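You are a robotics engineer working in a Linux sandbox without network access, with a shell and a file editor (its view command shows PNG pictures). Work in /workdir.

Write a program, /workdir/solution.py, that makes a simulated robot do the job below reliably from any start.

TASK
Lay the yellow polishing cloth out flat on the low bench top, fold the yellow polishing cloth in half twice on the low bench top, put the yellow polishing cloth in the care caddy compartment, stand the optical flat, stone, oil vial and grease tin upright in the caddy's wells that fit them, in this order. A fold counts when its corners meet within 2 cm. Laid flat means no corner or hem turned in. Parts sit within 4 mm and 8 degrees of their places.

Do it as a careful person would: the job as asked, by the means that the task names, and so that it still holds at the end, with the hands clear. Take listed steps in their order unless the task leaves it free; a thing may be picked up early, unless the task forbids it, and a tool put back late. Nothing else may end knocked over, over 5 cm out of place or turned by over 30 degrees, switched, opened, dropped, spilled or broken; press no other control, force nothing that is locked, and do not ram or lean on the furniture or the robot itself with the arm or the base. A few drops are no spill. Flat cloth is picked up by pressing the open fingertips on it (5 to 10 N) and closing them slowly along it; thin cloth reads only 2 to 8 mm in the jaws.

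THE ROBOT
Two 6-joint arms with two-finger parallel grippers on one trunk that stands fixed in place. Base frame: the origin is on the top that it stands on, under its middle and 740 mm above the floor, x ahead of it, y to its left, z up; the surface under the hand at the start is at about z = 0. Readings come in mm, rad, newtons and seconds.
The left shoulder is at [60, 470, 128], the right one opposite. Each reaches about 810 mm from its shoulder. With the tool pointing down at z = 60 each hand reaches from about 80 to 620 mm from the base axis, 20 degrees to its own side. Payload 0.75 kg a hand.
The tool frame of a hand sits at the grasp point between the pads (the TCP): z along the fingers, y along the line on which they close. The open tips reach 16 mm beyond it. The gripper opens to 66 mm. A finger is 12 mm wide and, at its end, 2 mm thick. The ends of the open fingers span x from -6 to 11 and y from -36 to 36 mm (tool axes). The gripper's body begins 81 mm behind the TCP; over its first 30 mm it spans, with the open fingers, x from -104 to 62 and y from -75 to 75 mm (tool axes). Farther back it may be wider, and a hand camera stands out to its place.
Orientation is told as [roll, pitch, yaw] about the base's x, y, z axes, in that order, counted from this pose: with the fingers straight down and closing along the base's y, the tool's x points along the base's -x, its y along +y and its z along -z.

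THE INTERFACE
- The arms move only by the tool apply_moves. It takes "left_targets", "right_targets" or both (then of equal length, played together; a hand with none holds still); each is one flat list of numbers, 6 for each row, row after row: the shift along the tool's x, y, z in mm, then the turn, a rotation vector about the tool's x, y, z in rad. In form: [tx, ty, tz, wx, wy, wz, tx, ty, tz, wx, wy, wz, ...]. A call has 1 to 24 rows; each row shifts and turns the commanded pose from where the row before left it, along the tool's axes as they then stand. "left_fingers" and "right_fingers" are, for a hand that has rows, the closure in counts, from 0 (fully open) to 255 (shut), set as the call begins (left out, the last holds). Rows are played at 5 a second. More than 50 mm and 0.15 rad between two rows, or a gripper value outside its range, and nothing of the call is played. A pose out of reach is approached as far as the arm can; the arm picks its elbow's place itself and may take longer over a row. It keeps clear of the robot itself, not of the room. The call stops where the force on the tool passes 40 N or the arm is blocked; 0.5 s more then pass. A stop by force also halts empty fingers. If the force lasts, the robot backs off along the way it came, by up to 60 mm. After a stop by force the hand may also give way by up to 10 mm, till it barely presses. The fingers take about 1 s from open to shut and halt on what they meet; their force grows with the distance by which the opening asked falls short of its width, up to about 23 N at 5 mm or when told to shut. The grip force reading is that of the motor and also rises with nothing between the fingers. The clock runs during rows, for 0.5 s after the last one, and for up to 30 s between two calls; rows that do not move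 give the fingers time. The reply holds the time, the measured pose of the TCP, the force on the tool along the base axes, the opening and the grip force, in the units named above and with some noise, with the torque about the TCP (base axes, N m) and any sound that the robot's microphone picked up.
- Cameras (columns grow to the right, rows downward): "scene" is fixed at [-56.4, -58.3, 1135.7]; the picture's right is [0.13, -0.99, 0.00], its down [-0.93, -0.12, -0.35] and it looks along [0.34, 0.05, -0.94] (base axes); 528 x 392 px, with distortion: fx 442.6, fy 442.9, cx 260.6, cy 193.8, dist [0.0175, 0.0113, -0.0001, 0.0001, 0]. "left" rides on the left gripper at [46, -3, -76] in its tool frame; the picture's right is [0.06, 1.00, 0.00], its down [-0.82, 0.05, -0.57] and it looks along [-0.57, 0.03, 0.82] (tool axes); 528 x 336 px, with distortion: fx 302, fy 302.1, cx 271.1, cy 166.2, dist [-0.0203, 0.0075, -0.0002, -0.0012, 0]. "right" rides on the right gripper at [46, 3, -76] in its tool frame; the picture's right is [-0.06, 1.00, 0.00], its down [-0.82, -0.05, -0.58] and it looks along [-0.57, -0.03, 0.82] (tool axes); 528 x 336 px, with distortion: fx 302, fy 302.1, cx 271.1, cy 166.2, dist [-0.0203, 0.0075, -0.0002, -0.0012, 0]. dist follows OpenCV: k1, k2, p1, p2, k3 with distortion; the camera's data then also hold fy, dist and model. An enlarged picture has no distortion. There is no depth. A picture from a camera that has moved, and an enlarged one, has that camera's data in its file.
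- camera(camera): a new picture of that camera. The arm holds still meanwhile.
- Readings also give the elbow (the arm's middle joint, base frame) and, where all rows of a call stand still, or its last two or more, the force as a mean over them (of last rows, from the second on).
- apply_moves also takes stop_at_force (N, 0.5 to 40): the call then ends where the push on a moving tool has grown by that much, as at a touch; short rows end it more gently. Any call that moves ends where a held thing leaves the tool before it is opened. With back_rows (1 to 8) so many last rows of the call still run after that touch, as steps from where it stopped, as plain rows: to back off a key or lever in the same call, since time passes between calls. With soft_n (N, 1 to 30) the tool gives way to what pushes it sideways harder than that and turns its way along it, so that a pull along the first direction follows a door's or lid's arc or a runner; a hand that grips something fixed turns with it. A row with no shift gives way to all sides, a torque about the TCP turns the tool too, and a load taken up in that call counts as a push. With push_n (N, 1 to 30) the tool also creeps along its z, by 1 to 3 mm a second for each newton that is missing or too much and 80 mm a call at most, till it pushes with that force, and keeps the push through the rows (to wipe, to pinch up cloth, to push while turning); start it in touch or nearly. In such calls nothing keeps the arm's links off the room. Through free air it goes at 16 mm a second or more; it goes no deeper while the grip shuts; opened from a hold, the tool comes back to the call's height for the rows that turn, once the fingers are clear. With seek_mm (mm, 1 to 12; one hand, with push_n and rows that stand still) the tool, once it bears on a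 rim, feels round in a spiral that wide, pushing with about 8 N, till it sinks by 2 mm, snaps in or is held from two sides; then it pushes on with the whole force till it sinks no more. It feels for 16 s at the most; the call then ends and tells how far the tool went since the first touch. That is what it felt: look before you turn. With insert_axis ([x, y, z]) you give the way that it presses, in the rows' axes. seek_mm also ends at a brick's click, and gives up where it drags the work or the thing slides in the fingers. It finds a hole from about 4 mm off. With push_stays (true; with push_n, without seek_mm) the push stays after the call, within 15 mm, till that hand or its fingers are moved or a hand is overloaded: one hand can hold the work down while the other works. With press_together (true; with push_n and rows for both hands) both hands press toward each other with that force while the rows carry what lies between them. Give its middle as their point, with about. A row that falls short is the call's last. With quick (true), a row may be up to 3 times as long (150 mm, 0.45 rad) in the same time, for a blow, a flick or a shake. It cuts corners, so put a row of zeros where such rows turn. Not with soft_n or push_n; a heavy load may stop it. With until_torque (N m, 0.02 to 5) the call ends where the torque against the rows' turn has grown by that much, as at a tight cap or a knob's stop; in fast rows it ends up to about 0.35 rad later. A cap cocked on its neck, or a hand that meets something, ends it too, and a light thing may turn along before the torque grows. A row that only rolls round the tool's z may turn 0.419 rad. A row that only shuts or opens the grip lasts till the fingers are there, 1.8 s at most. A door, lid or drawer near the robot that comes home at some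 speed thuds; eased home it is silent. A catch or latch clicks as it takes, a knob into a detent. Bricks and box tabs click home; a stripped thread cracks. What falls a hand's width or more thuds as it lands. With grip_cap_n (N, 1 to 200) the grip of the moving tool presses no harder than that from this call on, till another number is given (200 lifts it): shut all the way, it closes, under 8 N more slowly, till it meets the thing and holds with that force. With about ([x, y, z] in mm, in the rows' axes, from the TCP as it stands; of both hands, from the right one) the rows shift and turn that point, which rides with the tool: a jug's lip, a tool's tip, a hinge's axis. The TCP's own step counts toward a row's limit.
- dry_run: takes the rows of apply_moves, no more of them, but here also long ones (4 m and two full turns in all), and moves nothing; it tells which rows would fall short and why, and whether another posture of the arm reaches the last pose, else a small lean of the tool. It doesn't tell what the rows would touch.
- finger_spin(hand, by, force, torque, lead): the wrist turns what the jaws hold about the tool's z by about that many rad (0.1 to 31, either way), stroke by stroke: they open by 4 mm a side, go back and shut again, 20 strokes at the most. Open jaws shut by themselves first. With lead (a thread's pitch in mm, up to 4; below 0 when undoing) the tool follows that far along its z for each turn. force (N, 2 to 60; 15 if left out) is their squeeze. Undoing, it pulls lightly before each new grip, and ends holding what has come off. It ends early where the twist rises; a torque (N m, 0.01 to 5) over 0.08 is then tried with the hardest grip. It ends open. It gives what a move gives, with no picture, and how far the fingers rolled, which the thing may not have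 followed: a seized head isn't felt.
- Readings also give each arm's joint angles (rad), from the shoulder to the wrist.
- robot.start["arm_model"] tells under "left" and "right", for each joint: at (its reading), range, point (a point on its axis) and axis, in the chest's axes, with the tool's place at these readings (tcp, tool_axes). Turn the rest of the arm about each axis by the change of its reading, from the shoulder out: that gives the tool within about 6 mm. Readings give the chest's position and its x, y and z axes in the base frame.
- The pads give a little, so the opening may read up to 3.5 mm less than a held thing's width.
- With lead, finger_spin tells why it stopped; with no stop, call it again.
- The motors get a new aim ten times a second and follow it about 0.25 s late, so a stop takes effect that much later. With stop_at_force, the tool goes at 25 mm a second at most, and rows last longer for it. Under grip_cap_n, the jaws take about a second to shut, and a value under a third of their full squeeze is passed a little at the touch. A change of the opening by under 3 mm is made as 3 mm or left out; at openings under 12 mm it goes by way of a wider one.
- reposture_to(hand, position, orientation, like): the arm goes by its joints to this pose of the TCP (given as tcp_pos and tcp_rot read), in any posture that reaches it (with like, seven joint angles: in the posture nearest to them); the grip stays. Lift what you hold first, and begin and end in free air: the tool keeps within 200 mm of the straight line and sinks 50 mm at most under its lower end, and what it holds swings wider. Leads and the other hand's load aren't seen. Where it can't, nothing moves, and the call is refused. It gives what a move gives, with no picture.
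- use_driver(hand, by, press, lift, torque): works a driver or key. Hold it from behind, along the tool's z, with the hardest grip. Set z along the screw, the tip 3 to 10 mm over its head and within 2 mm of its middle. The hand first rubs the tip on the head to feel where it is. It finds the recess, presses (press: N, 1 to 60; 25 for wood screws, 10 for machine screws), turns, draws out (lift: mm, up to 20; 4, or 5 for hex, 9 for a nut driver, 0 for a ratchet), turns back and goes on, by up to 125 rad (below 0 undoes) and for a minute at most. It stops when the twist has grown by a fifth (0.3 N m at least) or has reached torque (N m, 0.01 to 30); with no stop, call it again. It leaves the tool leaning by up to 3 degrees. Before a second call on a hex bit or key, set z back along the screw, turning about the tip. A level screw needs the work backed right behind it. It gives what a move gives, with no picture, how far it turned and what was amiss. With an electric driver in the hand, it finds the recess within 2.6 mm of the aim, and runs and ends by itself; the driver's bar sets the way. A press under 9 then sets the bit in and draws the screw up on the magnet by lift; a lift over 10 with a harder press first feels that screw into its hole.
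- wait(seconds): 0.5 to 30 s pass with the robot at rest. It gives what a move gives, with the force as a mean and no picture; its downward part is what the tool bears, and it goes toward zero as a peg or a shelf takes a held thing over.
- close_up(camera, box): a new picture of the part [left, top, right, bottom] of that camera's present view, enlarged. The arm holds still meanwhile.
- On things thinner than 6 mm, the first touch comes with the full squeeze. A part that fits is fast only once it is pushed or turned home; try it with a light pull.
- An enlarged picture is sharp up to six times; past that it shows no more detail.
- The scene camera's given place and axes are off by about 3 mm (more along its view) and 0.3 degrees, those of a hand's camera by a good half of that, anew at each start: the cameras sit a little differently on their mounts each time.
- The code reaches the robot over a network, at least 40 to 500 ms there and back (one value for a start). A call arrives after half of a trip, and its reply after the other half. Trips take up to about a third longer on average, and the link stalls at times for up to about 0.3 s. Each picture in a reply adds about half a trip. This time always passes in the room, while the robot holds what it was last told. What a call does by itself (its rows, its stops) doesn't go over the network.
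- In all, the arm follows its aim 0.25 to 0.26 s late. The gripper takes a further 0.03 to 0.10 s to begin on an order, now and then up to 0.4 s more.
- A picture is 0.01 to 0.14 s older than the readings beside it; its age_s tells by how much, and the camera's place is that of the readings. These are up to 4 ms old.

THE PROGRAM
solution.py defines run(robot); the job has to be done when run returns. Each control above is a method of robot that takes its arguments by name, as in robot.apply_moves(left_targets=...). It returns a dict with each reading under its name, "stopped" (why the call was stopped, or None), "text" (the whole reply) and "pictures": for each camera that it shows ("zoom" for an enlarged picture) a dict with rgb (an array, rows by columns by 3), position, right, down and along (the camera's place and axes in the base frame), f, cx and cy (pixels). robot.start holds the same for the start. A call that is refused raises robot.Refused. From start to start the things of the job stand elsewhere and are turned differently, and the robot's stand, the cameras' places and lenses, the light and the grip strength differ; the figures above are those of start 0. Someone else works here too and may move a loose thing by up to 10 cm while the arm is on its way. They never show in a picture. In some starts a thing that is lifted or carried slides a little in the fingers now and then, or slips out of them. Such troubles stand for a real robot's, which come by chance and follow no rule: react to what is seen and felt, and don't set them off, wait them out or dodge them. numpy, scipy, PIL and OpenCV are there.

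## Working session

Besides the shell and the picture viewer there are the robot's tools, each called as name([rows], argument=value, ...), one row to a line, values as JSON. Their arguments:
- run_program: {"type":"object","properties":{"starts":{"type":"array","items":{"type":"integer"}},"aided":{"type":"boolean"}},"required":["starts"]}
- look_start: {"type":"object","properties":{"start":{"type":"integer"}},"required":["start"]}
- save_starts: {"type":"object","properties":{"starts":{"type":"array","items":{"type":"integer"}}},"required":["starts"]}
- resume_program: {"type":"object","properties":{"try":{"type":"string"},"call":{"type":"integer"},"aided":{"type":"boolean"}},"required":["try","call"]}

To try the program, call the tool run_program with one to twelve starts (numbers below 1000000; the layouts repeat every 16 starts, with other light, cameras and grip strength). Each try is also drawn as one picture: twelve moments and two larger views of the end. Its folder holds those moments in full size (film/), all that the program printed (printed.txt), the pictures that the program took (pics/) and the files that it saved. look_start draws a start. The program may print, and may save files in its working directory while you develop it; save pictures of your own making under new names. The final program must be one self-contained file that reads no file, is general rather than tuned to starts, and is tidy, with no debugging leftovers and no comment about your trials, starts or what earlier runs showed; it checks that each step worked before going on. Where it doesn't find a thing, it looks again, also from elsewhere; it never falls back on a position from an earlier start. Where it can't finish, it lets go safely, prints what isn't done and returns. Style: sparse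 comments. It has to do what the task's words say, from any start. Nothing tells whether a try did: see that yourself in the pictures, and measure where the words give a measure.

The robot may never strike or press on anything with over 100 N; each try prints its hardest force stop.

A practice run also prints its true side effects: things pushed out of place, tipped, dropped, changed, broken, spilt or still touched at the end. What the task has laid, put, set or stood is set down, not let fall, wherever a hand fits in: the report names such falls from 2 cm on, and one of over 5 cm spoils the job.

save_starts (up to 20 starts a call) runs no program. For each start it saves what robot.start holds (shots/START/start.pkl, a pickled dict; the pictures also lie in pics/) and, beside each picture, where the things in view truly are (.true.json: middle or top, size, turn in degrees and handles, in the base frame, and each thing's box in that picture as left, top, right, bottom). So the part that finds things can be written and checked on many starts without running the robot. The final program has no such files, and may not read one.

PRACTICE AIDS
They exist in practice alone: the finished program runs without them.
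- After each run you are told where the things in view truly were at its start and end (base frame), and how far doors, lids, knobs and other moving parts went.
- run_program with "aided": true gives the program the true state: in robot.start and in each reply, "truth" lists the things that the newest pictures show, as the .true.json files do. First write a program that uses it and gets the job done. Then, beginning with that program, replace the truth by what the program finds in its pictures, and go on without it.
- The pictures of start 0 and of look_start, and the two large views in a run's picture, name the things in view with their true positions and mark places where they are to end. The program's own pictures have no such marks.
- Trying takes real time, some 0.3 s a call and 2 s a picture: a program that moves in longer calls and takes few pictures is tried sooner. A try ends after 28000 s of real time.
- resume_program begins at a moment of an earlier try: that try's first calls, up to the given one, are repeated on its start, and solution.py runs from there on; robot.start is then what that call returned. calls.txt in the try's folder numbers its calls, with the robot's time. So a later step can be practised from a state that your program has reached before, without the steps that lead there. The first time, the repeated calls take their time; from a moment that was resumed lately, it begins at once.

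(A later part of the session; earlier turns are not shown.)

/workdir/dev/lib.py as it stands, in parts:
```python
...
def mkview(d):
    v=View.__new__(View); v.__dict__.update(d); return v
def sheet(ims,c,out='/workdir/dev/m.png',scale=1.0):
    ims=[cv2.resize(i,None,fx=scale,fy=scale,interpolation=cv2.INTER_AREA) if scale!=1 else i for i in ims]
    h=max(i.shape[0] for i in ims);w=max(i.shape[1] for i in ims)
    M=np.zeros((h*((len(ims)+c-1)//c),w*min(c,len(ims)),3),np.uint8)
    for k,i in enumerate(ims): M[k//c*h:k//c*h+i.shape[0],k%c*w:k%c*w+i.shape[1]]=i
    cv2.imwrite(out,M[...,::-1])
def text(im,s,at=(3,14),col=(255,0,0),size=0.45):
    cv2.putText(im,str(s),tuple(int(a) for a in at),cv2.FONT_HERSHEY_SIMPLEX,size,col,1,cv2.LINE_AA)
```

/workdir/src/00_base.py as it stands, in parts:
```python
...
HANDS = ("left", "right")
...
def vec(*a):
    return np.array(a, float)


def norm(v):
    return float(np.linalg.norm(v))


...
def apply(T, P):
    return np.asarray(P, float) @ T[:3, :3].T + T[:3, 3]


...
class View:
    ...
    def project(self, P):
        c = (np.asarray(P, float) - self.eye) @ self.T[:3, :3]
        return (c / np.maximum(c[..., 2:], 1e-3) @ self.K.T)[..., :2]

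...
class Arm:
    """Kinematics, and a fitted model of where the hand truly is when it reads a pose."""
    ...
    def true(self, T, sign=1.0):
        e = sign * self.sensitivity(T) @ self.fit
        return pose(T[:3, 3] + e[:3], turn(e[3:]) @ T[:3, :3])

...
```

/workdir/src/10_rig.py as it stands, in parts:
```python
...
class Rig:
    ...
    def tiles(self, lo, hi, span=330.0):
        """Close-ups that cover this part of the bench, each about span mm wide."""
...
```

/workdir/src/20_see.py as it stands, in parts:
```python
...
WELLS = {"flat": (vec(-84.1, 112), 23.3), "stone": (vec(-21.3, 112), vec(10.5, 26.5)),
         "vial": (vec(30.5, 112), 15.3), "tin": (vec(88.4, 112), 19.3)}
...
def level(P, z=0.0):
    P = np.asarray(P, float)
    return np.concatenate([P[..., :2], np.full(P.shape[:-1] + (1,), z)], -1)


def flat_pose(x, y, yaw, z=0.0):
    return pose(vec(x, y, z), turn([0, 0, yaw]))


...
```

```bash
cd /workdir; for f in e7 e10 e11 e18 e32 e34 e35; do echo "=== $f"; cat exp/$f.py; done; cat dev/lib.py dev/halo.py; cat dev/mont.py
```

```text
=== e7
def run(robot):
    rig=Rig(robot); t0=time.time()
    try:
        calibrate(rig)
        bench=Bench(rig); home=bench.find_caddy()
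        y=true_left_limit(rig)
        ext=(home[:2,:2]@rectangle((0,0),CADDY_HALF).T)[1].max()
        bench.slide_caddy(flat_pose(np.clip(home[0,3],380,410),min(y-450-ext,home[1,3]),yaw_of(home)),20)
        log('limit',y,'wall',time.time()-t0)
        cloth=Cloth(bench,y)
        for k in range(5):
            cloth.look(); show(cloth,'c%d'%k)
            if cloth.outline.area>.97*SIDE**2: break
            cloth.flatten_step(k)
        else:
            cloth.look(); show(cloth,'c5')
    except Failed as e: log('FAILED',e)
    log('wall',time.time()-t0)
=== e10
def variant(cloth,far,phi,slack,release,name):
    rig=cloth.rig; sh=cloth.outline
    P=sorted([t['at'] for t in sh.tips()],key=lambda p:-p[0]*far)[:2]
    a,b=sorted(P,key=lambda p:-p[1]); u=unit(b-a); v=vec(-u[1],u[0]); v*=np.sign((sh.mid-a)@v)
    side,lead,span={0:(14,26,285),45:(24,24,250),-45:(23,23,250),90:(27,10,236)}[phi]
    f=math.radians(phi); goals={}
    for h,c,w in (('left',a,u),('right',b,-u)):
        ridge=w*math.cos(f)-v*math.sin(f)
        goals[h]=cloth.pinch_pose(h,c+side*w+lead*v,bearing(ridge))[1]
    ok=cloth.pinch(goals)
    tips={h:tip_of(T) for h,T in goals.items()}
    swing=turn([0,0,wrap(math.pi/2-bearing(tips['left']-tips['right']))])
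    upright={h:pointing_down(bearing(-T[:3,0])) for h,T in goals.items()}
    span-=slack
    def st(places): return {h:[(vec(x,s*span/2,z),swing@upright[h]) for x,z in places] for h,s in zip(HANDS,(1,-1))}
    x=345-far*140
    cloth.carry(st([(345+far*60,150),(x,340),(x-far*20,290),(x+far*230,60),(x+far*285,22 if release else 10)]))
    if release:
        cloth.carry(st([(x+far*277,4)]),8)
        rig.play({h:[None]*4 for h in HANDS},push_n=6)
        rig.grip({h:50 for h in HANDS},6,push_n=6)
        cloth.carry({h:[(tip_of(rig.where(h))+80*UP,rig.where(h)[:3,:3])] for h in HANDS},20)
    else: cloth.let_go(HANDS)
    cloth.look(); show(cloth,name)
def run(robot):
    rig=Rig(robot); restore(rig,'009_start0')
    bench=Bench(rig); cloth=Cloth(bench,170)
    cloth.look(); far=1
    for k,v in enumerate([(0,0,1),(45,5,1),(90,5,1),(-45,5,1),(45,5,0),(90,5,0),(-45,5,0),(0,30,0)]):
        log('VARIANT',v)
        try: variant(cloth,far,*v,'c%d'%k)
        except Failed as e:
            log('FAILED',e); cloth.let_go(HANDS); cloth.look()
        far=-far
=== e11
def wipe(cloth,spots,d,push=7):
    rig=cloth.rig
    goals={h:cloth.pinch_pose(h,p,bearing(d)+math.pi/2)[1] for h,p in spots.items()}
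    rig.travel({h: shifted(T, 40 * UP) for h, T in goals.items()}, 130, fingers={h: 0 for h in goals})
    near = {h: shifted(T, 7 * UP) for h, T in goals.items()}
    rig.follow({h: [T] for h, T in near.items()}, 15)
    rig.settle(near, 2.0, 2)
    rig.play({h: [None] * 5 for h in goals}, push_n=push)
    log('pressed',[(tip_of(rig.where(h)),rig.force(h)) for h in goals])
    s=rig.follow({h:[shifted(rig.where(h),at(d,0))] for h in goals},8,push_n=push)
    log('wiped',s,[(tip_of(rig.where(h)),rig.force(h)) for h in goals])
    rig.follow({h:[shifted(rig.where(h),80*UP)] for h in goals},20)
def quad(sh):
    return sorted([t['at'] for t in sh.tips()],key=lambda p:-p[0])
def halve(cloth,spots,along,tail,way,name):
    rig=cloth.rig
    goals={h:cloth.pinch_pose(h,p,along)[1] for h,p in spots.items()}
    ok=cloth.pinch(goals)
    mid=np.mean(list(spots.values()),0)
    save(name+'p',rig.zoom(level(mid+rectangle((0,0),170)))); log('pinched',corners(rig).tolist(),[tip_of(rig.where(h)) for h in goals])
    swing=turn([0,0,wrap(bearing(way)+math.pi/2-along,math.pi)])
    up={h:pointing_down(bearing(-T[:3,0])) for h,T in goals.items()}
    st=lambda places:{h:[(at(tail+way*s,z)+swing@at(spots[h]-mid,0),swing@up[h]) for s,z in places] for h in goals}
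    cloth.carry({h:[(at(spots[h],185),up[h])] for h in goals},20)
    cloth.carry(st([(-10,185)]),20)
    save(name+'h',rig.zoom(level(tail+rectangle((0,0),170)))); log('hanging',corners(rig).tolist())
    cloth.carry(st([(-10,150),(115,40),(165,12)]),15)
    log('laid',corners(rig).tolist())
    cloth.let_go(list(goals),at(way*15,0))
def run(robot):
    rig=Rig(robot); restore(rig,'009_start0')
    bench=Bench(rig); cloth=Cloth(bench,170)
    try:
        sh=cloth.look(); show(cloth,'c0')
        a,b=sorted(quad(sh)[-2:],key=lambda p:-p[1])
        wipe(cloth,{'left':a+(12,-25),'right':b+(12,25)},vec(-45,0))
        sh=cloth.look(); show(cloth,'c1')
        P=quad(sh)
        a,b=sorted(P[:2],key=lambda p:-p[1]); c,d=sorted(P[-2:],key=lambda p:-p[1])
        l,r=(a+c)/2,(b+d)/2; u=unit(r-l)
        halve(cloth,{'left':l+14*u,'right':r-14*u},bearing(u),vec(230,-30),vec(1,0),'f1')
        sh=cloth.look(); show(cloth,'c2')
        (cx,cy),(w,h),ang=cv2.minAreaRect(sh.points.astype(np.float32)); log('rect',cx,cy,w,h,ang)
        along=math.radians(ang+(90 if w>h else 0))
        halve(cloth,{'right':vec(cx,cy)},along,vec(320,0),vec(0,-1),'f2')
        sh=cloth.look(); show(cloth,'c3')
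        log('rect',cv2.minAreaRect(sh.points.astype(np.float32)))
    except Failed as e: log('FAILED',e)
=== e18
def slide(rig,h,p,d):
    T=tip_pose(at(p,0),leaning(0.9,0.4*(p[0]>350)))
    rig.travel({h: shifted(T, 40 * UP)}, 100, fingers={h: 0})
    rig.follow({h:[shifted(T,8*UP)]},15)
    ax=(T[:3,:3].T@-UP).round(3).tolist(); rig.play({h:[None]*5},push_n=6,insert_axis=ax)
    rig.follow({h:[shifted(rig.where(h),at(d,0))]},10,push_n=6,insert_axis=ax)
    rig.follow({h:[shifted(rig.where(h),80*UP)]},25)
def run(robot):
    rig=Rig(robot); restore(rig,'009_start0')
    h='right'; rows=[]
    for k,(opening,push,mode,inset) in enumerate(eval(open('/workdir/exp/var.txt').read())):
        rig.picture('scene'); C=corners(rig); x=295
        y=min(np.interp(x,C[[1,0],0],C[[1,0],1]),np.interp(x,C[[2,3],0],C[[2,3],1]))-2
        log(k,(opening,push,mode,inset),C.astype(int).tolist())
        T=tip_pose(vec(x,y-inset,0),leaning(-math.pi/2,0))
        rig.travel({h: shifted(T, 50 * UP)}, 100, fingers={h: opening})
        rig.travel({'left':pose(vec(x+28,y+85,36),leaning(-math.pi/2-0.3,0.6))},60,fingers={'left':66})
        rig.follow({h:[shifted(T,10*UP)]},15); rig.settle({h:shifted(T,10*UP)},1.5,2)
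        rig.play({h:[None]*7},push_n=push); f=rig.force(h)[2]
        ims=[]; ws=[]
        def snap(z):
            v=rig.picture('left'); u=v.project(vec(x,y,z))
            b=[int(np.clip(u[0]-88,0,352)),int(np.clip(u[1]-56,0,224))]
            ims.append(cv2.resize(rig.call('close_up',camera='left',box=b+[b[0]+176,b[1]+112])['pictures']['zoom']['rgb'][::-1,::-1].copy(),None,fx=.7,fy=.7,interpolation=cv2.INTER_AREA)); ws.append(rig.width(h))
        if mode=='slow':
            for o in np.arange(opening-8,8,-8): rig.grip({h:o},1,push_n=push)
        if mode=='cap': rig.grip({h:0},12,push_n=push,grip_cap_n=6); ws.append(rig.width(h))
        if mode=='twice': rig.grip({h:0},5,push_n=push); ws.append(rig.width(h)); rig.grip({h:24},3,push_n=push)
        rig.grip({h:0},5,push_n=push,grip_cap_n=200); snap(12)
        rig.follow({h:[shifted(T,50*UP)]},10); rig.follow({h:[shifted(T,45*UP)]},10); snap(28)
        log('   f',f,'widths',ws,(corners(rig)-C).astype(int)[:,0])
        rows.append(np.hstack(ims)); save('s%d'%k,rows[-1])
        rig.follow({h:[shifted(T,8*UP)]},10); rig.grip({h:40},3); rig.follow({h:[shifted(T,70*UP)]},20)
        rig.picture('scene'); C=corners(rig)
        rig.travel({'left':pose(vec(330,230,200),leaning(-math.pi/2,0))},100)
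        slide(rig,h,C[[0,3]].mean(0)[:2]+(-25,-55),vec(500-C[0,0]+25,0))
        rig.picture('scene'); C=corners(rig)
        slide(rig,h,C[[1,2]].mean(0)[:2]+(25,-55),vec(178-C[1,0]-5,0))
=== e32
def quad(sh):
    return sorted([t['at'] for t in sh.tips()],key=lambda p:-p[0])
def run(robot):
    rig=Rig(robot); restore(rig,'009_start0')
    bench=Bench(rig); cloth=Cloth(bench,170)
    V=variant(); h='right'
    shot=lambda n:save(n,rig.zoom(level(vec(290,0)+rectangle((0,0),190))))
    try:
        sh=cloth.look(); P=quad(sh)
        a,b=sorted(P[:2],key=lambda p:-p[1]); c,d=sorted(P[-2:],key=lambda p:-p[1])
        l,r=(a+c)/2+(V['b1'],0),(b+d)/2+(V['b1'],0); u=unit(at(r-l,0)); l,r=at(l,0),at(r,0)
        goals={'left':tip_pose(l+14*u,leaning(bearing(-u),0)),'right':tip_pose(r-14*u,leaning(bearing(u)+V['flip']*math.pi,0))}
        rig.travel({h: shifted(T, 45 * UP) for h, T in goals.items()}, 100, fingers={h: 48 for h in goals})
        rig.lower(goals,(20,8))
        rig.play({h:[None]*8 for h in HANDS},push_n=7); rig.grip({h:0 for h in HANDS},6,push_n=7); st(rig,'shut')
        tips={h:tip_of(T) for h,T in goals.items()}; mid=sum(tips.values())/2; way=np.cross(u,UP)*np.sign(-np.cross(u,UP)[0])
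        dy=vec(0,V['y']-mid[1],0); mid=mid+dy
        def go(places,step=15): rig.follow({h:[shifted(T,s*way+z*UP+dy*(z!=60)) for s,z in places] for h,T in goals.items()},step)
        end=mid[0]-V['x']
        go([(0,60),(0,170),(end-175,170)],20); go([(end-175,150),(end-50,40),(end,V['z'])]); st(rig,'laid')
        cloth.let_go(['left'],way*15); rig.park('left'); st(rig,'left'); shot('p0')
        W=rig.where(h); A=tip_of(W); O=at(mid+end*way,0); e=unit(at(A-O,0)); R0=norm(at(A-O,0)); n=-way; yaw0=bearing(-W[:3,0]); sg=np.cross(e,n)[2]; phi=V['phi']; log('O',O,R0)
        def P(t):
            r=R0-V['slack']*math.sin(min(t,math.pi-t,1)*math.pi/2)-V['short']*t/math.pi
            p=O+r*(math.cos(t)*e+math.sin(t)*(math.cos(phi)*n+math.sin(phi)*UP))+UP*V['z']+n*V['end']*t/math.pi
            return stretch_to(rig.arm[h],p,leaning(yaw0+sg*t,0))
        for k in (0,):
            rig.follow({h:[P(t) for t in np.linspace(0,1,17)[1:]*math.pi]},15)
            st(rig,'arc'); shot('p%d'%(k+1))
        rig.grip({h:26},3)
        W=rig.where(h); rig.follow({h:[rig.within_reach(h,T) for T in (shifted(W,25*UP-12*n),shifted(W,70*UP-30*n))]},15)
        rect(cloth,'c2'); shot('p5')
        rig.travel({h:pose(O+vec(40,-90,40),leaning(1.9,0.5))},fingers={h:66}); rig.picture(h); save('p6',rig.picture(h).rgb[::-1,::-1]); rig.park()
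    except Failed as e: log('FAILED',e)
=== e34
def run(robot):
    rig=Rig(robot); restore(rig,'009_start0')
    bench=Bench(rig); cloth=Cloth(bench,170)
    V=variant(); h='right'
    shot=lambda n:save(n,rig.zoom(level(vec(290,0)+rectangle((0,0),150))))
    try:
        W=rig.where(h); A=tip_of(W); O=vec(231,-39.5,0); e=unit(at(A-O,0)); R0=norm(at(A-O,0)); n=np.cross(UP,e); yaw0=bearing(-W[:3,0])
        O=O-e*V['shift']; R0+=V['shift']
        def P(a,k,slack):
            a,k=math.radians(a),math.radians(k)
            p=O+(R0-slack)*(math.cos(k)*(math.cos(a)*e+math.sin(a)*n)+math.sin(k)*UP)+UP*V['z']
            return stretch_to(rig.arm[h],p,leaning(yaw0+a,0))
        for part in V['arc']:
            rig.follow({h:[P(*t) for t in part]},15); st(rig,'arc')
        rig.grip({h:26},3)
        W=rig.where(h); cloth.carry({h:[(tip_of(W)+60*UP,W[:3,:3])]},15)
        rect(cloth,'c2'); shot('p5')
    except Failed as e: log('FAILED',e)
=== e35
def run(robot):
    rig=Rig(robot); restore(rig,'009_start0')
    bench=Bench(rig); cloth=Cloth(bench,170)
    V=variant(); h='right'
    try:
        C=bench.find_caddy(); rect(cloth,'c1'); sh=cloth.outline
        t=min(sh.tips(),key=lambda t:t['at'].sum()); O=at(t['at'],0); d=unit(at(sh.mid,0)-O); log(O,d,t['angle'])
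        T=tip_pose(O+d*V['inset'],leaning(bearing(d),0))
        rig.travel({h: shifted(T, 50 * UP)}, 100, fingers={h: V['open']})
        rig.lower({h:T},(26,14,6)); rig.play({h:[None]*5},push_n=V['push'])
        save('p0',rig.picture(h).rgb[::-1,::-1])
        rig.grip({h:0},5,push_n=V['push']); st(rig,'shut'); save('p1',rig.picture(h).rgb[::-1,::-1])
        mid=apply(C,level(TRAY_MID,CADDY_FLOOR))
        way=min((C[:3,:3]@heading(a) for a in np.radians((45,135,225,315))),key=lambda w:w@heading(V['pref']))*-1
        way=max((C[:3,:3]@heading(a) for a in np.radians((45,135,225,315))),key=lambda w:w@heading(V['pref']))
        y0=bearing(d); y1=y0+wrap(bearing(-way)-y0); log('way',way,y0,y1)
        P=lambda p,y,k=0:stretch_to(rig.arm[h],p,leaning(y,k))
        A=tip_of(T); H=V['H']; K=V['K']
        S=mid-way*V['start']; E=mid+way*(V['end']-V['inset'])
        rig.follow({h:[P(A+30*UP-10*d,y0,K/2),P(A-30*d+H*UP,y0,K)]},14); st(rig,'up')
        B=A-30*d
        rig.follow({h:[P(at(B+(S-B)*k,H),y0+(y1-y0)*k,K) for k in (0.25,0.5,0.75,1)]},20); st(rig,'over'); save('p1',rig.zoom(level(S[:2]+rectangle((0,0),220))))
        rig.follow({h:[P(at(E-way*60,H),y1,K)]},18); st(rig,'in'); save('p2',rig.zoom(level(mid[:2]+rectangle((0,0),200))))
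        rig.follow({h:[P(at(E-way*20,25),y1,K/2),P(at(E,7),y1)]},12); st(rig,'laid')
        rig.grip({h:50},3); rig.follow({h:[P(at(E,90),y1)]},15)
        rect(cloth,'c2'); save('p3',cloth.view)
    except Failed as e: log('FAILED',e)
import glob,pickle,sys,os
src=''.join(open(p).read() for p in sorted(glob.glob('/workdir/src/*.py')))
def log(*a): pass
exec(compile(src,'src','exec'))
np.set_printoptions(precision=2, suppress=True, linewidth=200)
def mkview(d):
    v=View.__new__(View); v.__dict__.update(d); return v
def sheet(ims,c,out='/workdir/dev/m.png',scale=1.0):
    ims=[cv2.resize(i,None,fx=scale,fy=scale,interpolation=cv2.INTER_AREA) if scale!=1 else i for i in ims]
    h=max(i.shape[0] for i in ims);w=max(i.shape[1] for i in ims)
    M=np.zeros((h*((len(ims)+c-1)//c),w*min(c,len(ims)),3),np.uint8)
    for k,i in enumerate(ims): M[k//c*h:k//c*h+i.shape[0],k%c*w:k%c*w+i.shape[1]]=i
    cv2.imwrite(out,M[...,::-1])
def text(im,s,at=(3,14),col=(255,0,0),size=0.45):
    cv2.putText(im,str(s),tuple(int(a) for a in at),cv2.FONT_HERSHEY_SIMPLEX,size,col,1,cv2.LINE_AA)
from lib import *
ims=[]
for f in sorted(glob.glob('/workdir/runs/009_start*/c[1-5].pkl')):
    d,white,T=pickle.load(open(f,'rb')); v=mkview(d); sh=Outline(v,white)
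    if sh.area<26000: continue
    P=sh.points; t=np.roll(P,-4,0)-np.roll(P,4,0); t/=np.linalg.norm(t,axis=1,keepdims=True); n=np.c_[t[:,1],-t[:,0]]
    g=sh.grid; top=g.warp(v,v.rgb,0).astype(np.float32); grey=(top/white).mean(2)
    ring=lambda ds:np.median([g.sample(grey,P+n*k) for k in ds],0)
    near=ring((4,5,6,7)); 
    dist=cv2.distanceTransform(1-sh.mask,cv2.DIST_L2,3)
    ok=((dist>22)&(dist<60)&(grey>0.7)).astype(np.float32)
    bg=cv2.GaussianBlur(grey*ok,(0,0),30)/(cv2.GaussianBlur(ok,(0,0),30)+1e-6)
    halo=ndimage.median_filter(1-near/g.sample(bg,P),15,mode='wrap')
    G=Grid(sh.mid-210,sh.mid+210); im=G.warp(v,v.rgb,2)
    for p,h in zip(P+n*12,halo):
        c=cv2.applyColorMap(np.uint8([[np.clip(h/0.4,0,1)*255]]),cv2.COLORMAP_JET)[0,0][::-1]
        cv2.circle(im,tuple(G.to_cell(p).astype(int).tolist()),2,c.tolist(),-1)
    for c in T['cloth']['own_corners']: cv2.drawMarker(im,tuple(G.to_cell(c).astype(int).tolist()),(255,0,255),cv2.MARKER_CROSS,9,2)
    im=im[::-1,::-1].copy(); text(im,f[-14:-4]); ims.append(im)
sheet(ims[:20],5,scale=0.75)
import sys
from PIL import Image, ImageDraw
def mont(files,out,cols=3,scale=1.0):
    ims=[Image.open(f).convert('RGB') for f in files]
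    ims=[i.resize((int(i.width*scale),int(i.height*scale)),Image.LANCZOS) for i in ims]
    w=max(i.width for i in ims);h=max(i.height for i in ims)
    rows=(len(ims)+cols-1)//cols
    M=Image.new('RGB',(w*min(cols,len(ims)),h*rows))
    for k,i in enumerate(ims):
        ImageDraw.Draw(i).text((3,3),files[k].split('/')[-1][:-4],fill=(255,0,0))
        M.paste(i,((k%cols)*w,(k//cols)*h))
    M.save(out)
if __name__=='__main__':
    mont(sys.argv[3:],'/workdir/dev/m.png',int(sys.argv[1]),float(sys.argv[2]))
```

View /workdir/start0/pics/000_scene.png

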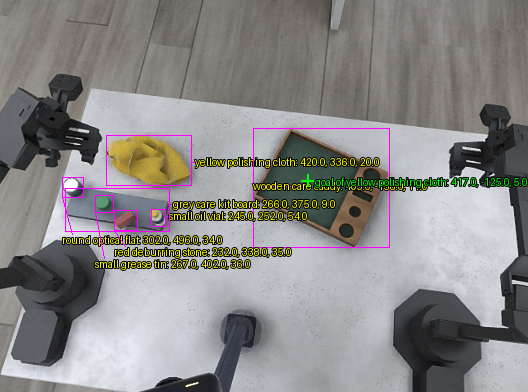

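```bash
cd /workdir/dev; python3 halo.py; cd ..; cat runs/009_start0/log.txt | cut -c1-220 | head -60; python3 - <<'E'
import pickle,json,glob
d=json.load(open(glob.glob('/workdir/shots/0/pics/*scene*.true.json')[0])); print(json.dumps(d)[:3000])
E
```

```text
tiles 12
left True [ 2.5 -5.7 -2. ] 0.9
left True [-0.8 -0.6 -0.1] 0.9
left True [ 0.3 -0.6  0.2] 0.7
right True [-7.9  3.3  0.3] 0.9
right True [ 1.5 -1.8 -0.6] 0.9
right True [ 0.5 -0.1  0.1] 0.7
caddy [ 403.7 -161.9] 160.36091644823944 0.8682795698924731
tow right [-86.6 142.7  28. ] [-1.3 -0.8] 0.8524590163934426
  grip 14.6 14.699999999999989 [-0.7  0.  -0.8]
  towed None [ 4.   8.9 -0.8] [-4.9  4.7  5.3] 14.4
caddy [ 402.8 -462.2] 160.52964569800722 0.7741935483870968
limit 170 wall 88.02650284767151
c0 [[476, 338, 1], [420, 444, 16], [404, 343, 84], [357, 239, 1]] sides [120.8 122.8 141.1 154.8] 0.24 top 84.0
c0 area 24462 t 73.9 call 46
 single left [391.8 196.2] 1.688403393457293
  pinch [('left', array([ 1.8, -3.3,  1.1]), 3.6)]
  lifted None [('left', np.float64(18.153993395419263), 3.6)]
c1 [[380, 173, 22], [305, 196, 1], [428, 240, 18], [443, 363, 5]] sides [ 81.2 131.7 124.6 200.9] 0.3 top 54.0
c1 area 27088 t 109.9 call 59
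 single left [470.2 212.4] 1.6581512881021503
  pinch [('left', array([ 3. , -0. ,  0.9]), 2.4)]
  lifted None [('left', np.float64(15.149768022834154), 2.4)]
c2 [[411, 324, 7], [441, 213, 3], [333, 189, 2], [437, 228, 1]] sides [115.1 110.6 111.1  99.6] 0.32 top 43.0
c2 area 30302 t 142.6 call 71
 single left [311.1 224.8] 1.589002151454558
  pinch [('left', array([ 0.2, -5.4,  1. ]), 4.0)]
  lifted None [('left', np.float64(20.88350551702805), 3.6)]
c3 [[325, 189, 1], [420, 175, 26], [440, 383, 26], [370, 135, 23]] sides [ 99.2 209.  257.7  73.7] 0.32 top 46.0
c3 area 30790 t 178.2 call 83
 pair 0.11 [459.3 115.7] [479.8 412.2] 297 False True
  pinch [('left', array([ 4.2, -0.6,  0.5]), 2.2), ('right', array([ 4. , 15.9,  5.3]), 6.0)]
  lifted None [('left', np.float64(18.65841885656915), 2.2), ('right', np.float64(5.250333841324247), 5.4)]
  up 258.435775985006 263.435775985006 261.4173355264271 [-2.1  5.1 -6.8] [ 0.4  1.6 -2.8]
  wide 266.69010781080357 [-2.5  5.  -7. ] [-1.6 -3.4 -3.8]
c4 [[304, -163, 1], [396, 121, 2], [440, 169, 25], [418, -126, 6]] sides [298.5  69.1 296.4 120. ] 0.5 top 38.0
c4 area 48528 t 222.2 call 99
 pair 1.03 [ 303.4 -165.6] [354.3 135.7] 306 False True
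  pinch [('left', array([ 1.7, -2.5,  0.8]), 2.4), ('right', array([0.5, 2.6, 0.2]), 2.8)]
  lifted None [('left', np.float64(14.94172099417539), 2.4), ('right', np.float64(18.55072333405039), 2.6)]
  up 277.6292415223705 282.6292415223705 281.58686704405153 [ 0.2 -0.3 -1.9] [4.9 5.9 4.9]
  wide 284.4349288661763 [ 2.4 -1.6  0. ] [-1.6 -1.1 -3.2]
c5 [[169, -155, 4], [236, 147, 1], [375, 218, 3], [441, -90, 1]] sides [309.4 156.1 315.  279.7] 0.8 top 18.0
c5 area 77887 t 266.4 call 117
wall 557.0663576126099
{"time_s": 0.0, "things": [{"name": "yellow polishing cloth", "centre": [420.0, 336.0, 20.0], "corners": [[352.0, 245.0, 26.0], [388.0, 196.0, 14.0], [462.0, 412.0, 1.0], [420.0, 444.0, 16.0]], "top_z": 84.0, "own_corners": [[476.0, 338.0, 1.0], [420.0, 444.0, 16.0], [404.0, 343.0, 84.0], [357.0, 239.0, 1.0]], "lies_open": 0.24, "box": [106, 135, 191, 185]}, {"name": "low bench top", "top": [230.0, -200.0, 0.0], "size": [1480.0, 780.0], "yaw": 90.0}, {"name": "care caddy compartment", "top": [417.0, -125.0, 5.0], "size": [212.0, 212.0], "yaw": 161.0}, {"name": "wooden care caddy", "centre": [405.0, -158.0, 11.0], "size": [230.0, 300.0, 22.0], "yaw": 161.0, "tilt": 0, "foot_top_z": [0.0, 22.0], "box": [253, 128, 389, 247]}, {"name": "round optical flat", "centre": [302.0, 496.0, 34.0], "size": [44.0, 44.0, 32.0], "yaw": -50.0, "tilt": 0, "foot_top_z": [18.0, 50.0], "box": [62, 177, 83, 197]}, {"name": "red deburring stone", "centre": [232.0, 338.0, 35.0], "size": [18.0, 50.0, 34.0], "yaw": 44.0, "tilt": 0, "foot_top_z": [18.0, 52.0], "box": [114, 210, 137, 230]}, {"name": "small oil vial", "centre": [245.0, 252.0, 54.0], "size": [28.0, 28.0, 72.0], "yaw": 174.0, "tilt": 0, "foot_top_z": [18.0, 90.0], "box": [151, 209, 165, 226]}, {"name": "small grease tin", "centre":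 [267.0, 402.0, 36.0], "size": [36.0, 36.0, 36.0], "yaw": 88.0, "tilt": 0, "foot_top_z": [18.0, 54.0], "box": [95, 195, 113, 212]}, {"name": "grey care kit board", "centre": [266.0, 375.0, 9.0], "size": [260.0, 80.0, 18.0], "yaw": 88.0, "tilt": 0, "foot_top_z": [0.0, 18.0], "box": [65, 188, 169, 231]}]}
```

View /workdir/dev/m.png

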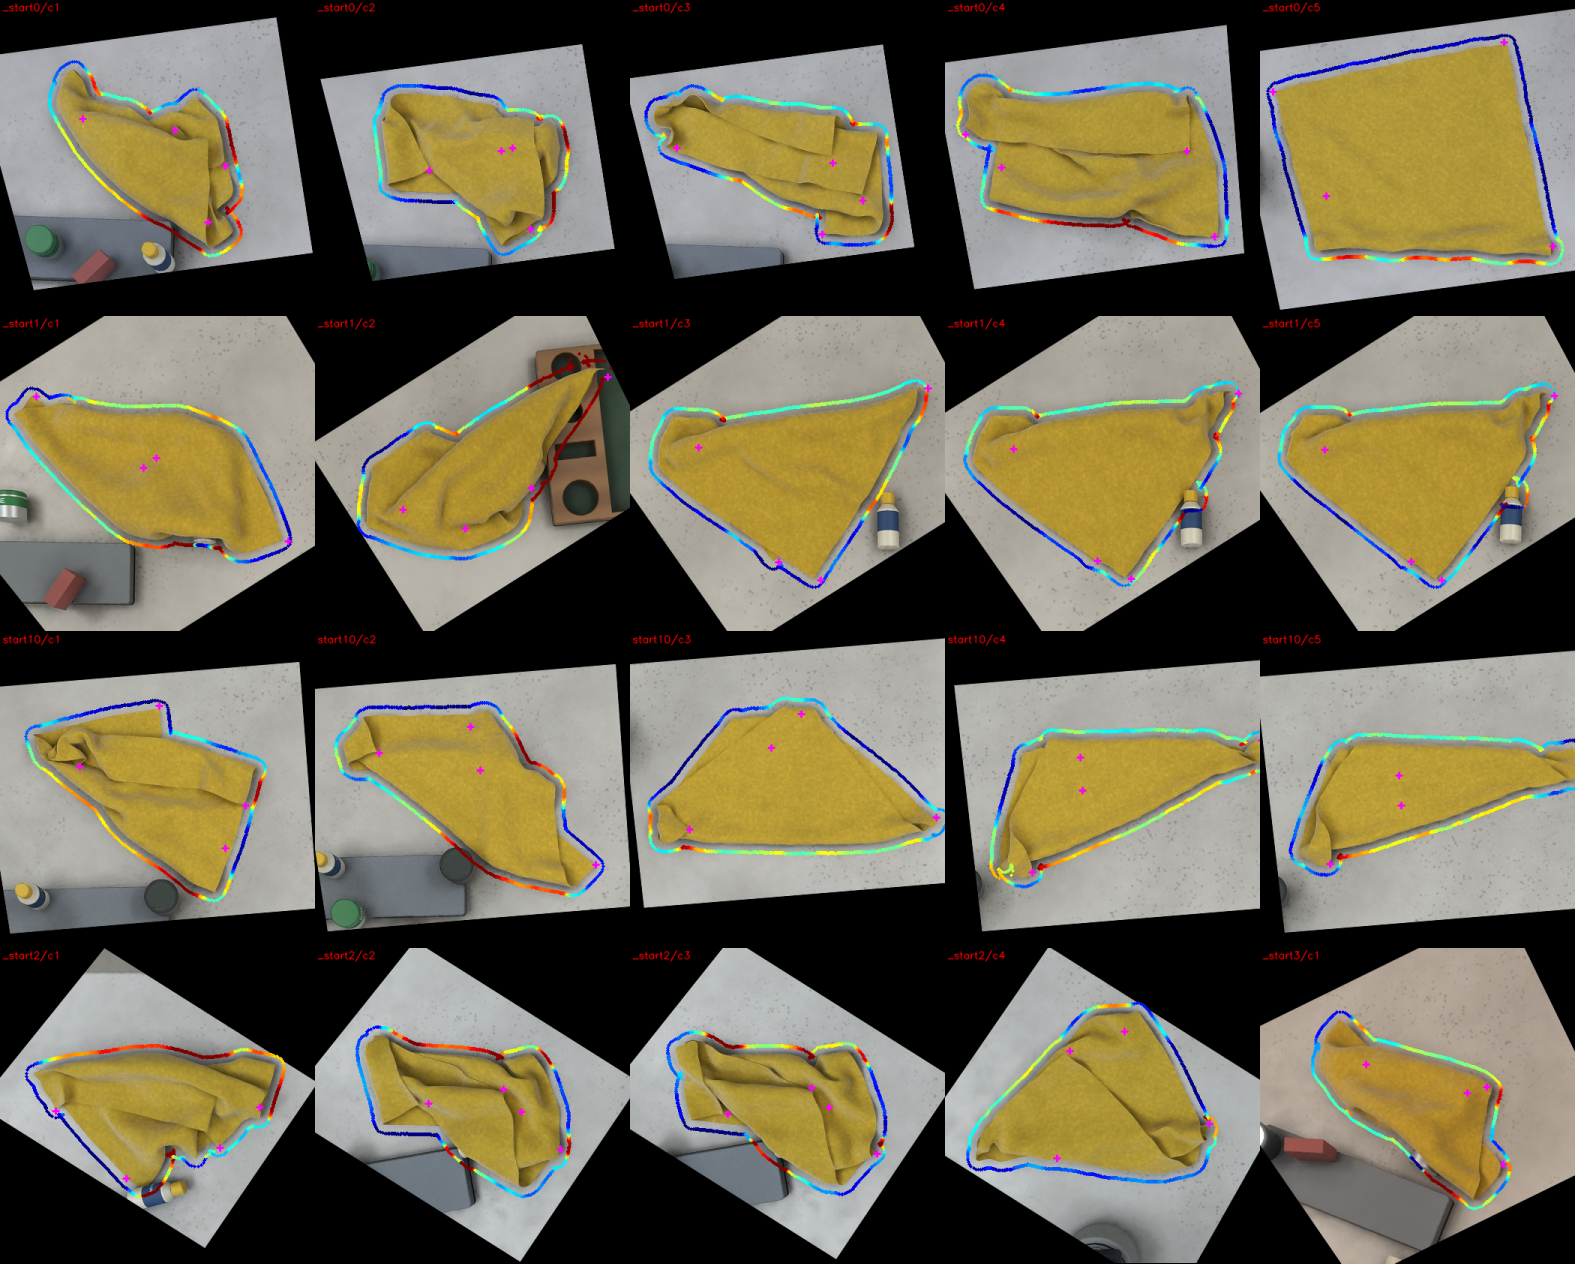

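```bash
cd /workdir/dev; cat > parts_view.py <<'E'
from lib import *
import json
ims=[]
for s in range(16):
    st=pickle.load(open(f'/workdir/shots/{s}/start.pkl','rb')); v=View(st['pictures']['scene'])
    T={t['name'].split()[-1]:t for t in json.load(open(glob.glob(f'/workdir/shots/{s}/pics/*scene*.true.json')[0]))['things']}
    print(s,' | '.join('%s %s y%d t%s'%(n,[int(a) for a in T[n]['centre']],T[n]['yaw'],T[n].get('tilt')) if n in T else n+' -' for n in ('board','flat','stone','vial','tin')), T['top']['top'])
    uv=v.project(vec(290,340,0)).astype(int); im=v.rgb[max(uv[1]-85,0):uv[1]+85,max(uv[0]-110,0):uv[0]+110]
    im=cv2.resize(im,None,fx=1.8,fy=1.8,interpolation=cv2.INTER_CUBIC); text(im,s); ims.append(im)
sheet(ims,4)
E
python3 parts_view.py
```

```text
0 board [266, 375, 9] y88 t0 | flat [302, 496, 34] y-50 t0 | stone [232, 338, 35] y44 t0 | vial [245, 252, 54] y174 t0 | tin [267, 402, 36] y88 t0 [230.0, -200.0, 0.0]
1 board [256, 375, 9] y89 t0 | flat [223, 482, 34] y-4 t0 | stone [230, 322, 35] y-124 t0 | vial [331, 261, 14] y-89 t90 | tin [342, 400, 18] y-89 t90 [230.0, -200.0, 0.0]
2 board [265, 370, 9] y100 t0 | flat [235, 467, 34] y-59 t0 | stone [230, 386, 35] y106 t0 | vial [335, 214, 14] y-165 t90 | tin [298, 402, 36] y79 t0 [230.0, -200.0, 0.0]
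3 board [288, 359, 9] y68 t0 | flat [344, 466, 34] y7 t0 | stone [331, 397, 35] y177 t0 | vial [162, 305, 14] y67 t90 | tin [323, 237, 18] y-112 t90 [280.0, -200.0, 0.0]
4 board [194, 357, 9] y81 t0 | flat [231, 529, 22] y-2 t90 | stone [124, 329, 17] y177 t0 | vial [206, 187, 14] y173 t90 | tin [226, 366, 36] y158 t0 [180.0, -150.0, 0.0]
5 board [218, 356, 9] y70 t0 | flat [297, 409, 25] y175 t37 | stone [246, 251, 9] y9 t90 | vial [178, 307, 54] y43 t0 | tin [205, 390, 36] y99 t0 [230.0, -200.0, 0.0]
6 board [251, 276, 9] y110 t0 | flat [293, 235, 34] y90 t0 | stone [229, 221, 35] y-28 t0 | vial [217, 145, 14] y-70 t90 | tin [269, 310, 36] y144 t0 [230.0, -200.0, 0.0]
7 board [304, 427, 9] y89 t0 | flat [273, 523, 34] y160 t0 | stone [248, 340, 29] y69 t34 | vial [398, 316, 14] y-96 t90 | tin [389, 512, 18] y95 t90 [230.0, -150.0, 0.0]
8 board [249, 346, 9] y78 t0 | flat [241, 474, 34] y18 t0 | stone [242, 312, 35] y78 t0 | vial [303, 415, 54] y60 t0 | tin [247, 367, 36] y119 t0 [230.0, -200.0, 0.0]
9 board [241, 320, 9] y74 t0 | flat [258, 430, 34] y174 t0 | stone [308, 295, 9] y164 t90 | vial [202, 218, 54] y142 t0 | tin [173, 361, 18] y-105 t90 [230.0, -200.0, 0.0]
10 board [272, 359, 9] y91 t0 | flat [296, 234, 34] y40 t0 | stone [199, 304, 9] y-63 t90 | vial [297, 400, 54] y77 t0 | tin [234, 376, 36] y35 t0 [230.0, -200.0, 0.0]
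11 board [255, 354, 9] y87 t0 | flat [204, 520, 22] y-155 t90 | stone [325, 322, 9] y34 t90 | vial [229, 326, 54] y146 t0 | tin [256, 382, 36] y87 t0 [230.0, -150.0, 0.0]
12 board [300, 350, 9] y104 t0 | flat [390, 338, 22] y-69 t90 | stone [284, 301, 35] y160 t0 | vial [398, 271, 14] y-76 t90 | tin [293, 377, 36] y104 t0 [280.0, -200.0, 0.0]
13 board [253, 295, 9] y101 t0 | flat [306, 417, 22] y101 t90 | stone [194, 228, 9] y41 t90 | vial [338, 328, 14] y-78 t90 | tin [213, 377, 36] y155 t0 [230.0, -200.0, 0.0]
14 board [252, 386, 9] y99 t0 | flat [320, 498, 22] y98 t90 | stone [282, 308, 35] y-95 t0 | vial [341, 416, 14] y97 t90 | tin [218, 475, 36] y-42 t0 [230.0, -200.0, 0.0]
15 board [230, 388, 9] y86 t0 | flat [224, 499, 34] y51 t0 | stone [260, 285, 35] y176 t0 | vial [327, 460, 14] y82 t90 | tin [313, 383, 18] y-98 t90 [230.0, -150.0, 0.0]
```

View /workdir/dev/m.png

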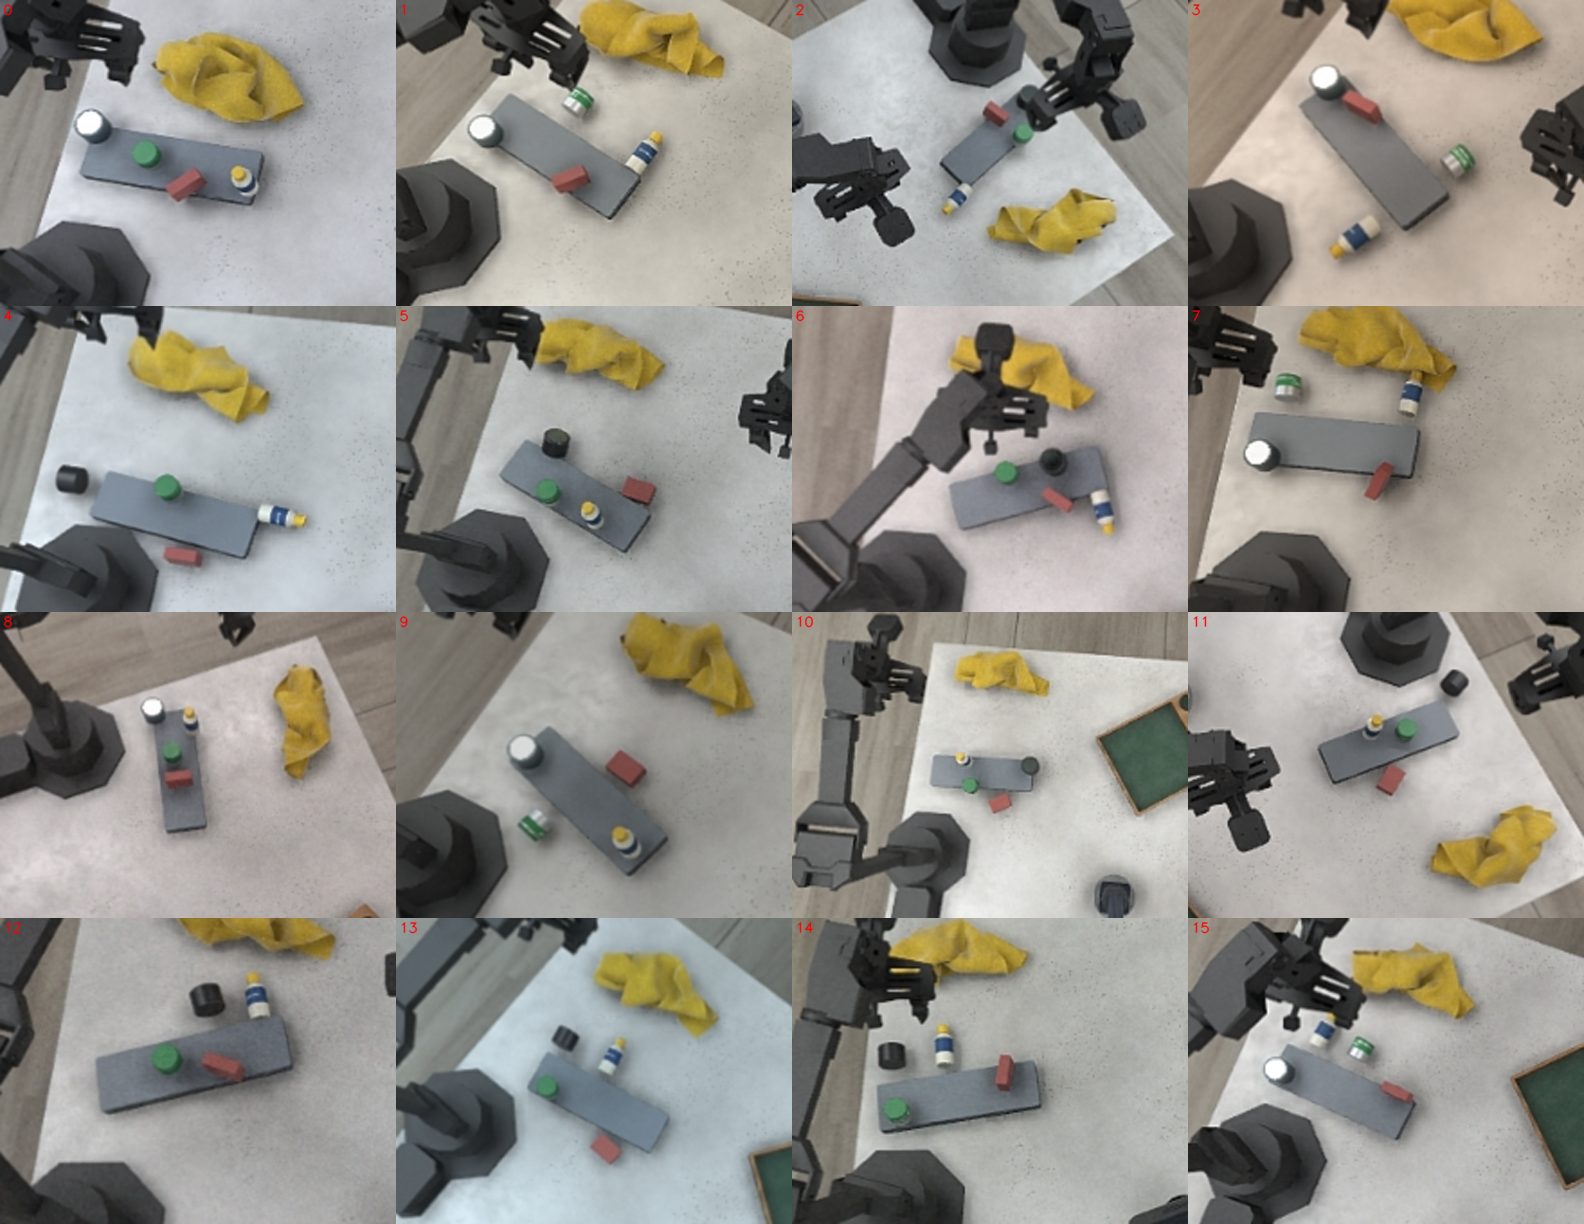

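```bash
cd /workdir/dev; cat > parts_view2.py <<'E'
from lib import *
ims=[]
rows={n:[] for n in ('flat','stone','vial','tin')}
for s in (0,1,2,3,4,6,10,12):
    V,sc,T=pickle.load(open(f'/workdir/runs/009_start{s}/tiles.pkl','rb')); V=[mkview(d) for d in V]
    if s==0: print(V[0].w,V[0].h,V[0].K, T.keys())
    import json
    T={t['name'].split()[-1]:t for t in json.load(open(glob.glob(f'/workdir/shots/{s}/pics/*scene*.true.json')[0]))['things']}
    for n in rows:
        c=np.array(T[n]['centre'],float)
        v=min(V,key=lambda v:abs((v.project(c)-[v.w/2,v.h/2])/[v.w,v.h]).max()); uv=v.project(c)
        im=cv2.getRectSubPix(v.rgb,(140,140),tuple(uv.tolist())); im=cv2.resize(im,None,fx=1.4,fy=1.4,interpolation=cv2.INTER_CUBIC); text(im,s); rows[n].append(im)
sheet(sum(rows.values(),[]),8)
E
python3 parts_view2.py
```

```text
528 393 [[1935.9    0.  1000.3]
 [   0.  1935.9  448.2]
 [   0.     0.     1. ]] dict_keys(['cloth', 'top', 'compartment', 'caddy', 'flat', 'stone', 'vial', 'tin', 'board'])
```

View /workdir/dev/m.png

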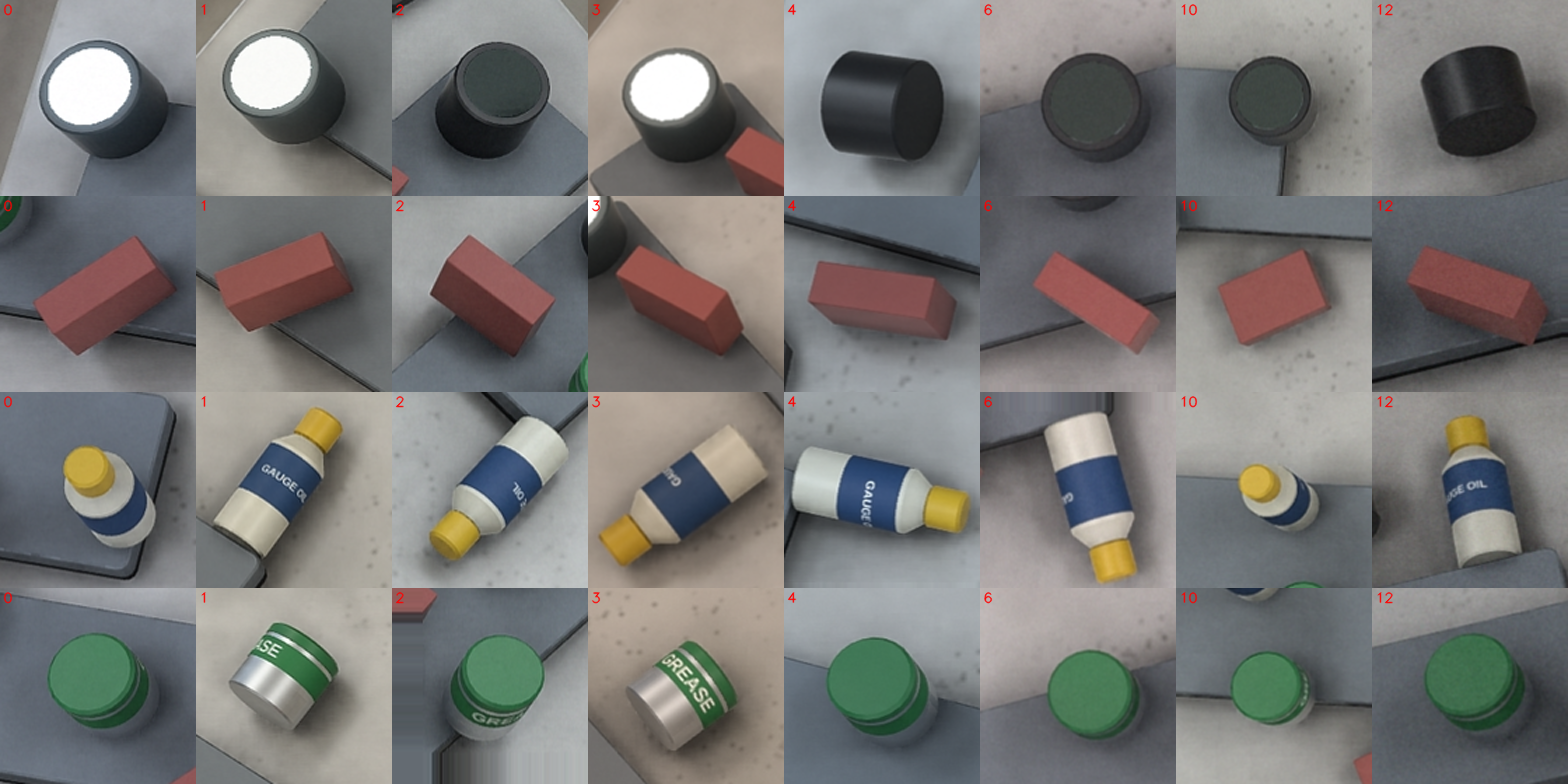

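```bash
cd /workdir; grep -c False runs/009_start*/log.txt; python3 - <<'E'
import sys; sys.path.insert(0,'/workdir/dev')
from lib import *
import json
st=pickle.load(open('/workdir/shots/0/start.pkl','rb'))
A={h:Arm(st['arm_model'][h],np.array(st['chest position'])) for h in HANDS}
a=A['left']; print(a.upper,a.fore,a.hand,a.limits,a.crook)
for s in range(16):
    T={t['name'].split()[-1]:t for t in json.load(open(glob.glob(f'/workdir/shots/{s}/pics/*scene*.true.json')[0]))['things']}
    c=T['caddy']; M=flat_pose(*c['centre'][:2],math.radians(c['yaw']))
    W=[apply(M,level(w[0])) for w in WELLS.values()]
    print(s,c['centre'][:2],c['yaw'],[(int(w[0]),int(w[1]),[int(norm((w-A[h].shoulder)[:2])) for h in HANDS]) for w in (W[0],W[3])])
E
```

```text
runs/009_start0/log.txt:2
runs/009_start1/log.txt:3
runs/009_start10/log.txt:3
runs/009_start12/log.txt:0
runs/009_start2/log.txt:3
runs/009_start3/log.txt:3
runs/009_start4/log.txt:4
runs/009_start6/log.txt:0
305.8703320036123 300.00374997656274 199.71467146907355 [[-3.05  3.05]
 [-1.82  1.22]
 [ 0.03  3.11]
 [-3.05  3.05]
 [-1.83  2.2 ]
 [-3.05  3.05]] 0.1959051166497764
0 [405.0, -158.0] 161.0 [(448, -291, [854, 427]), (284, -235, [740, 325])]
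1 [436.0, -189.0] 6.0 [(340, -86, [623, 475]), (512, -68, [703, 604])]
2 [408.0, -248.0] 142.0 [(405, -388, [925, 355]), (269, -281, [780, 281])]
3 [454.0, -208.0] 10.0 [(351, -112, [651, 461]), (521, -82, [720, 602])]
4 [352.0, -209.0] -13.0 [(295, -80, [599, 454]), (463, -119, [714, 534])]
5 [375.0, -263.0] -152.0 [(501, -322, [907, 465]), (349, -403, [920, 297])]
6 [423.0, -296.0] -84.0 [(525, -200, [816, 538]), (543, -372, [971, 493])]
7 [381.0, -198.0] -69.0 [(455, -79, [677, 555]), (517, -240, [845, 511])]
8 [427.0, -221.0] 20.0 [(309, -144, [663, 410]), (471, -85, [691, 563])]
9 [447.0, -246.0] -8.0 [(379, -123, [674, 471]), (550, -147, [788, 586])]
10 [372.0, -111.0] -148.0 [(502, -161, [771, 539]), (356, -252, [781, 367])]
11 [381.0, -229.0] -73.0 [(463, -115, [711, 536]), (513, -280, [877, 491])]
12 [445.0, -310.0] 11.0 [(341, -216, [741, 378]), (510, -183, [793, 534])]
13 [402.0, -163.0] -127.0 [(542, -163, [796, 571]), (438, -301, [858, 414])]
14 [367.0, -191.0] -33.0 [(357, -51, [600, 513]), (502, -145, [757, 548])]
15 [386.0, -79.0] -134.0 [(524, -96, [732, 596]), (405, -220, [772, 426])]
```

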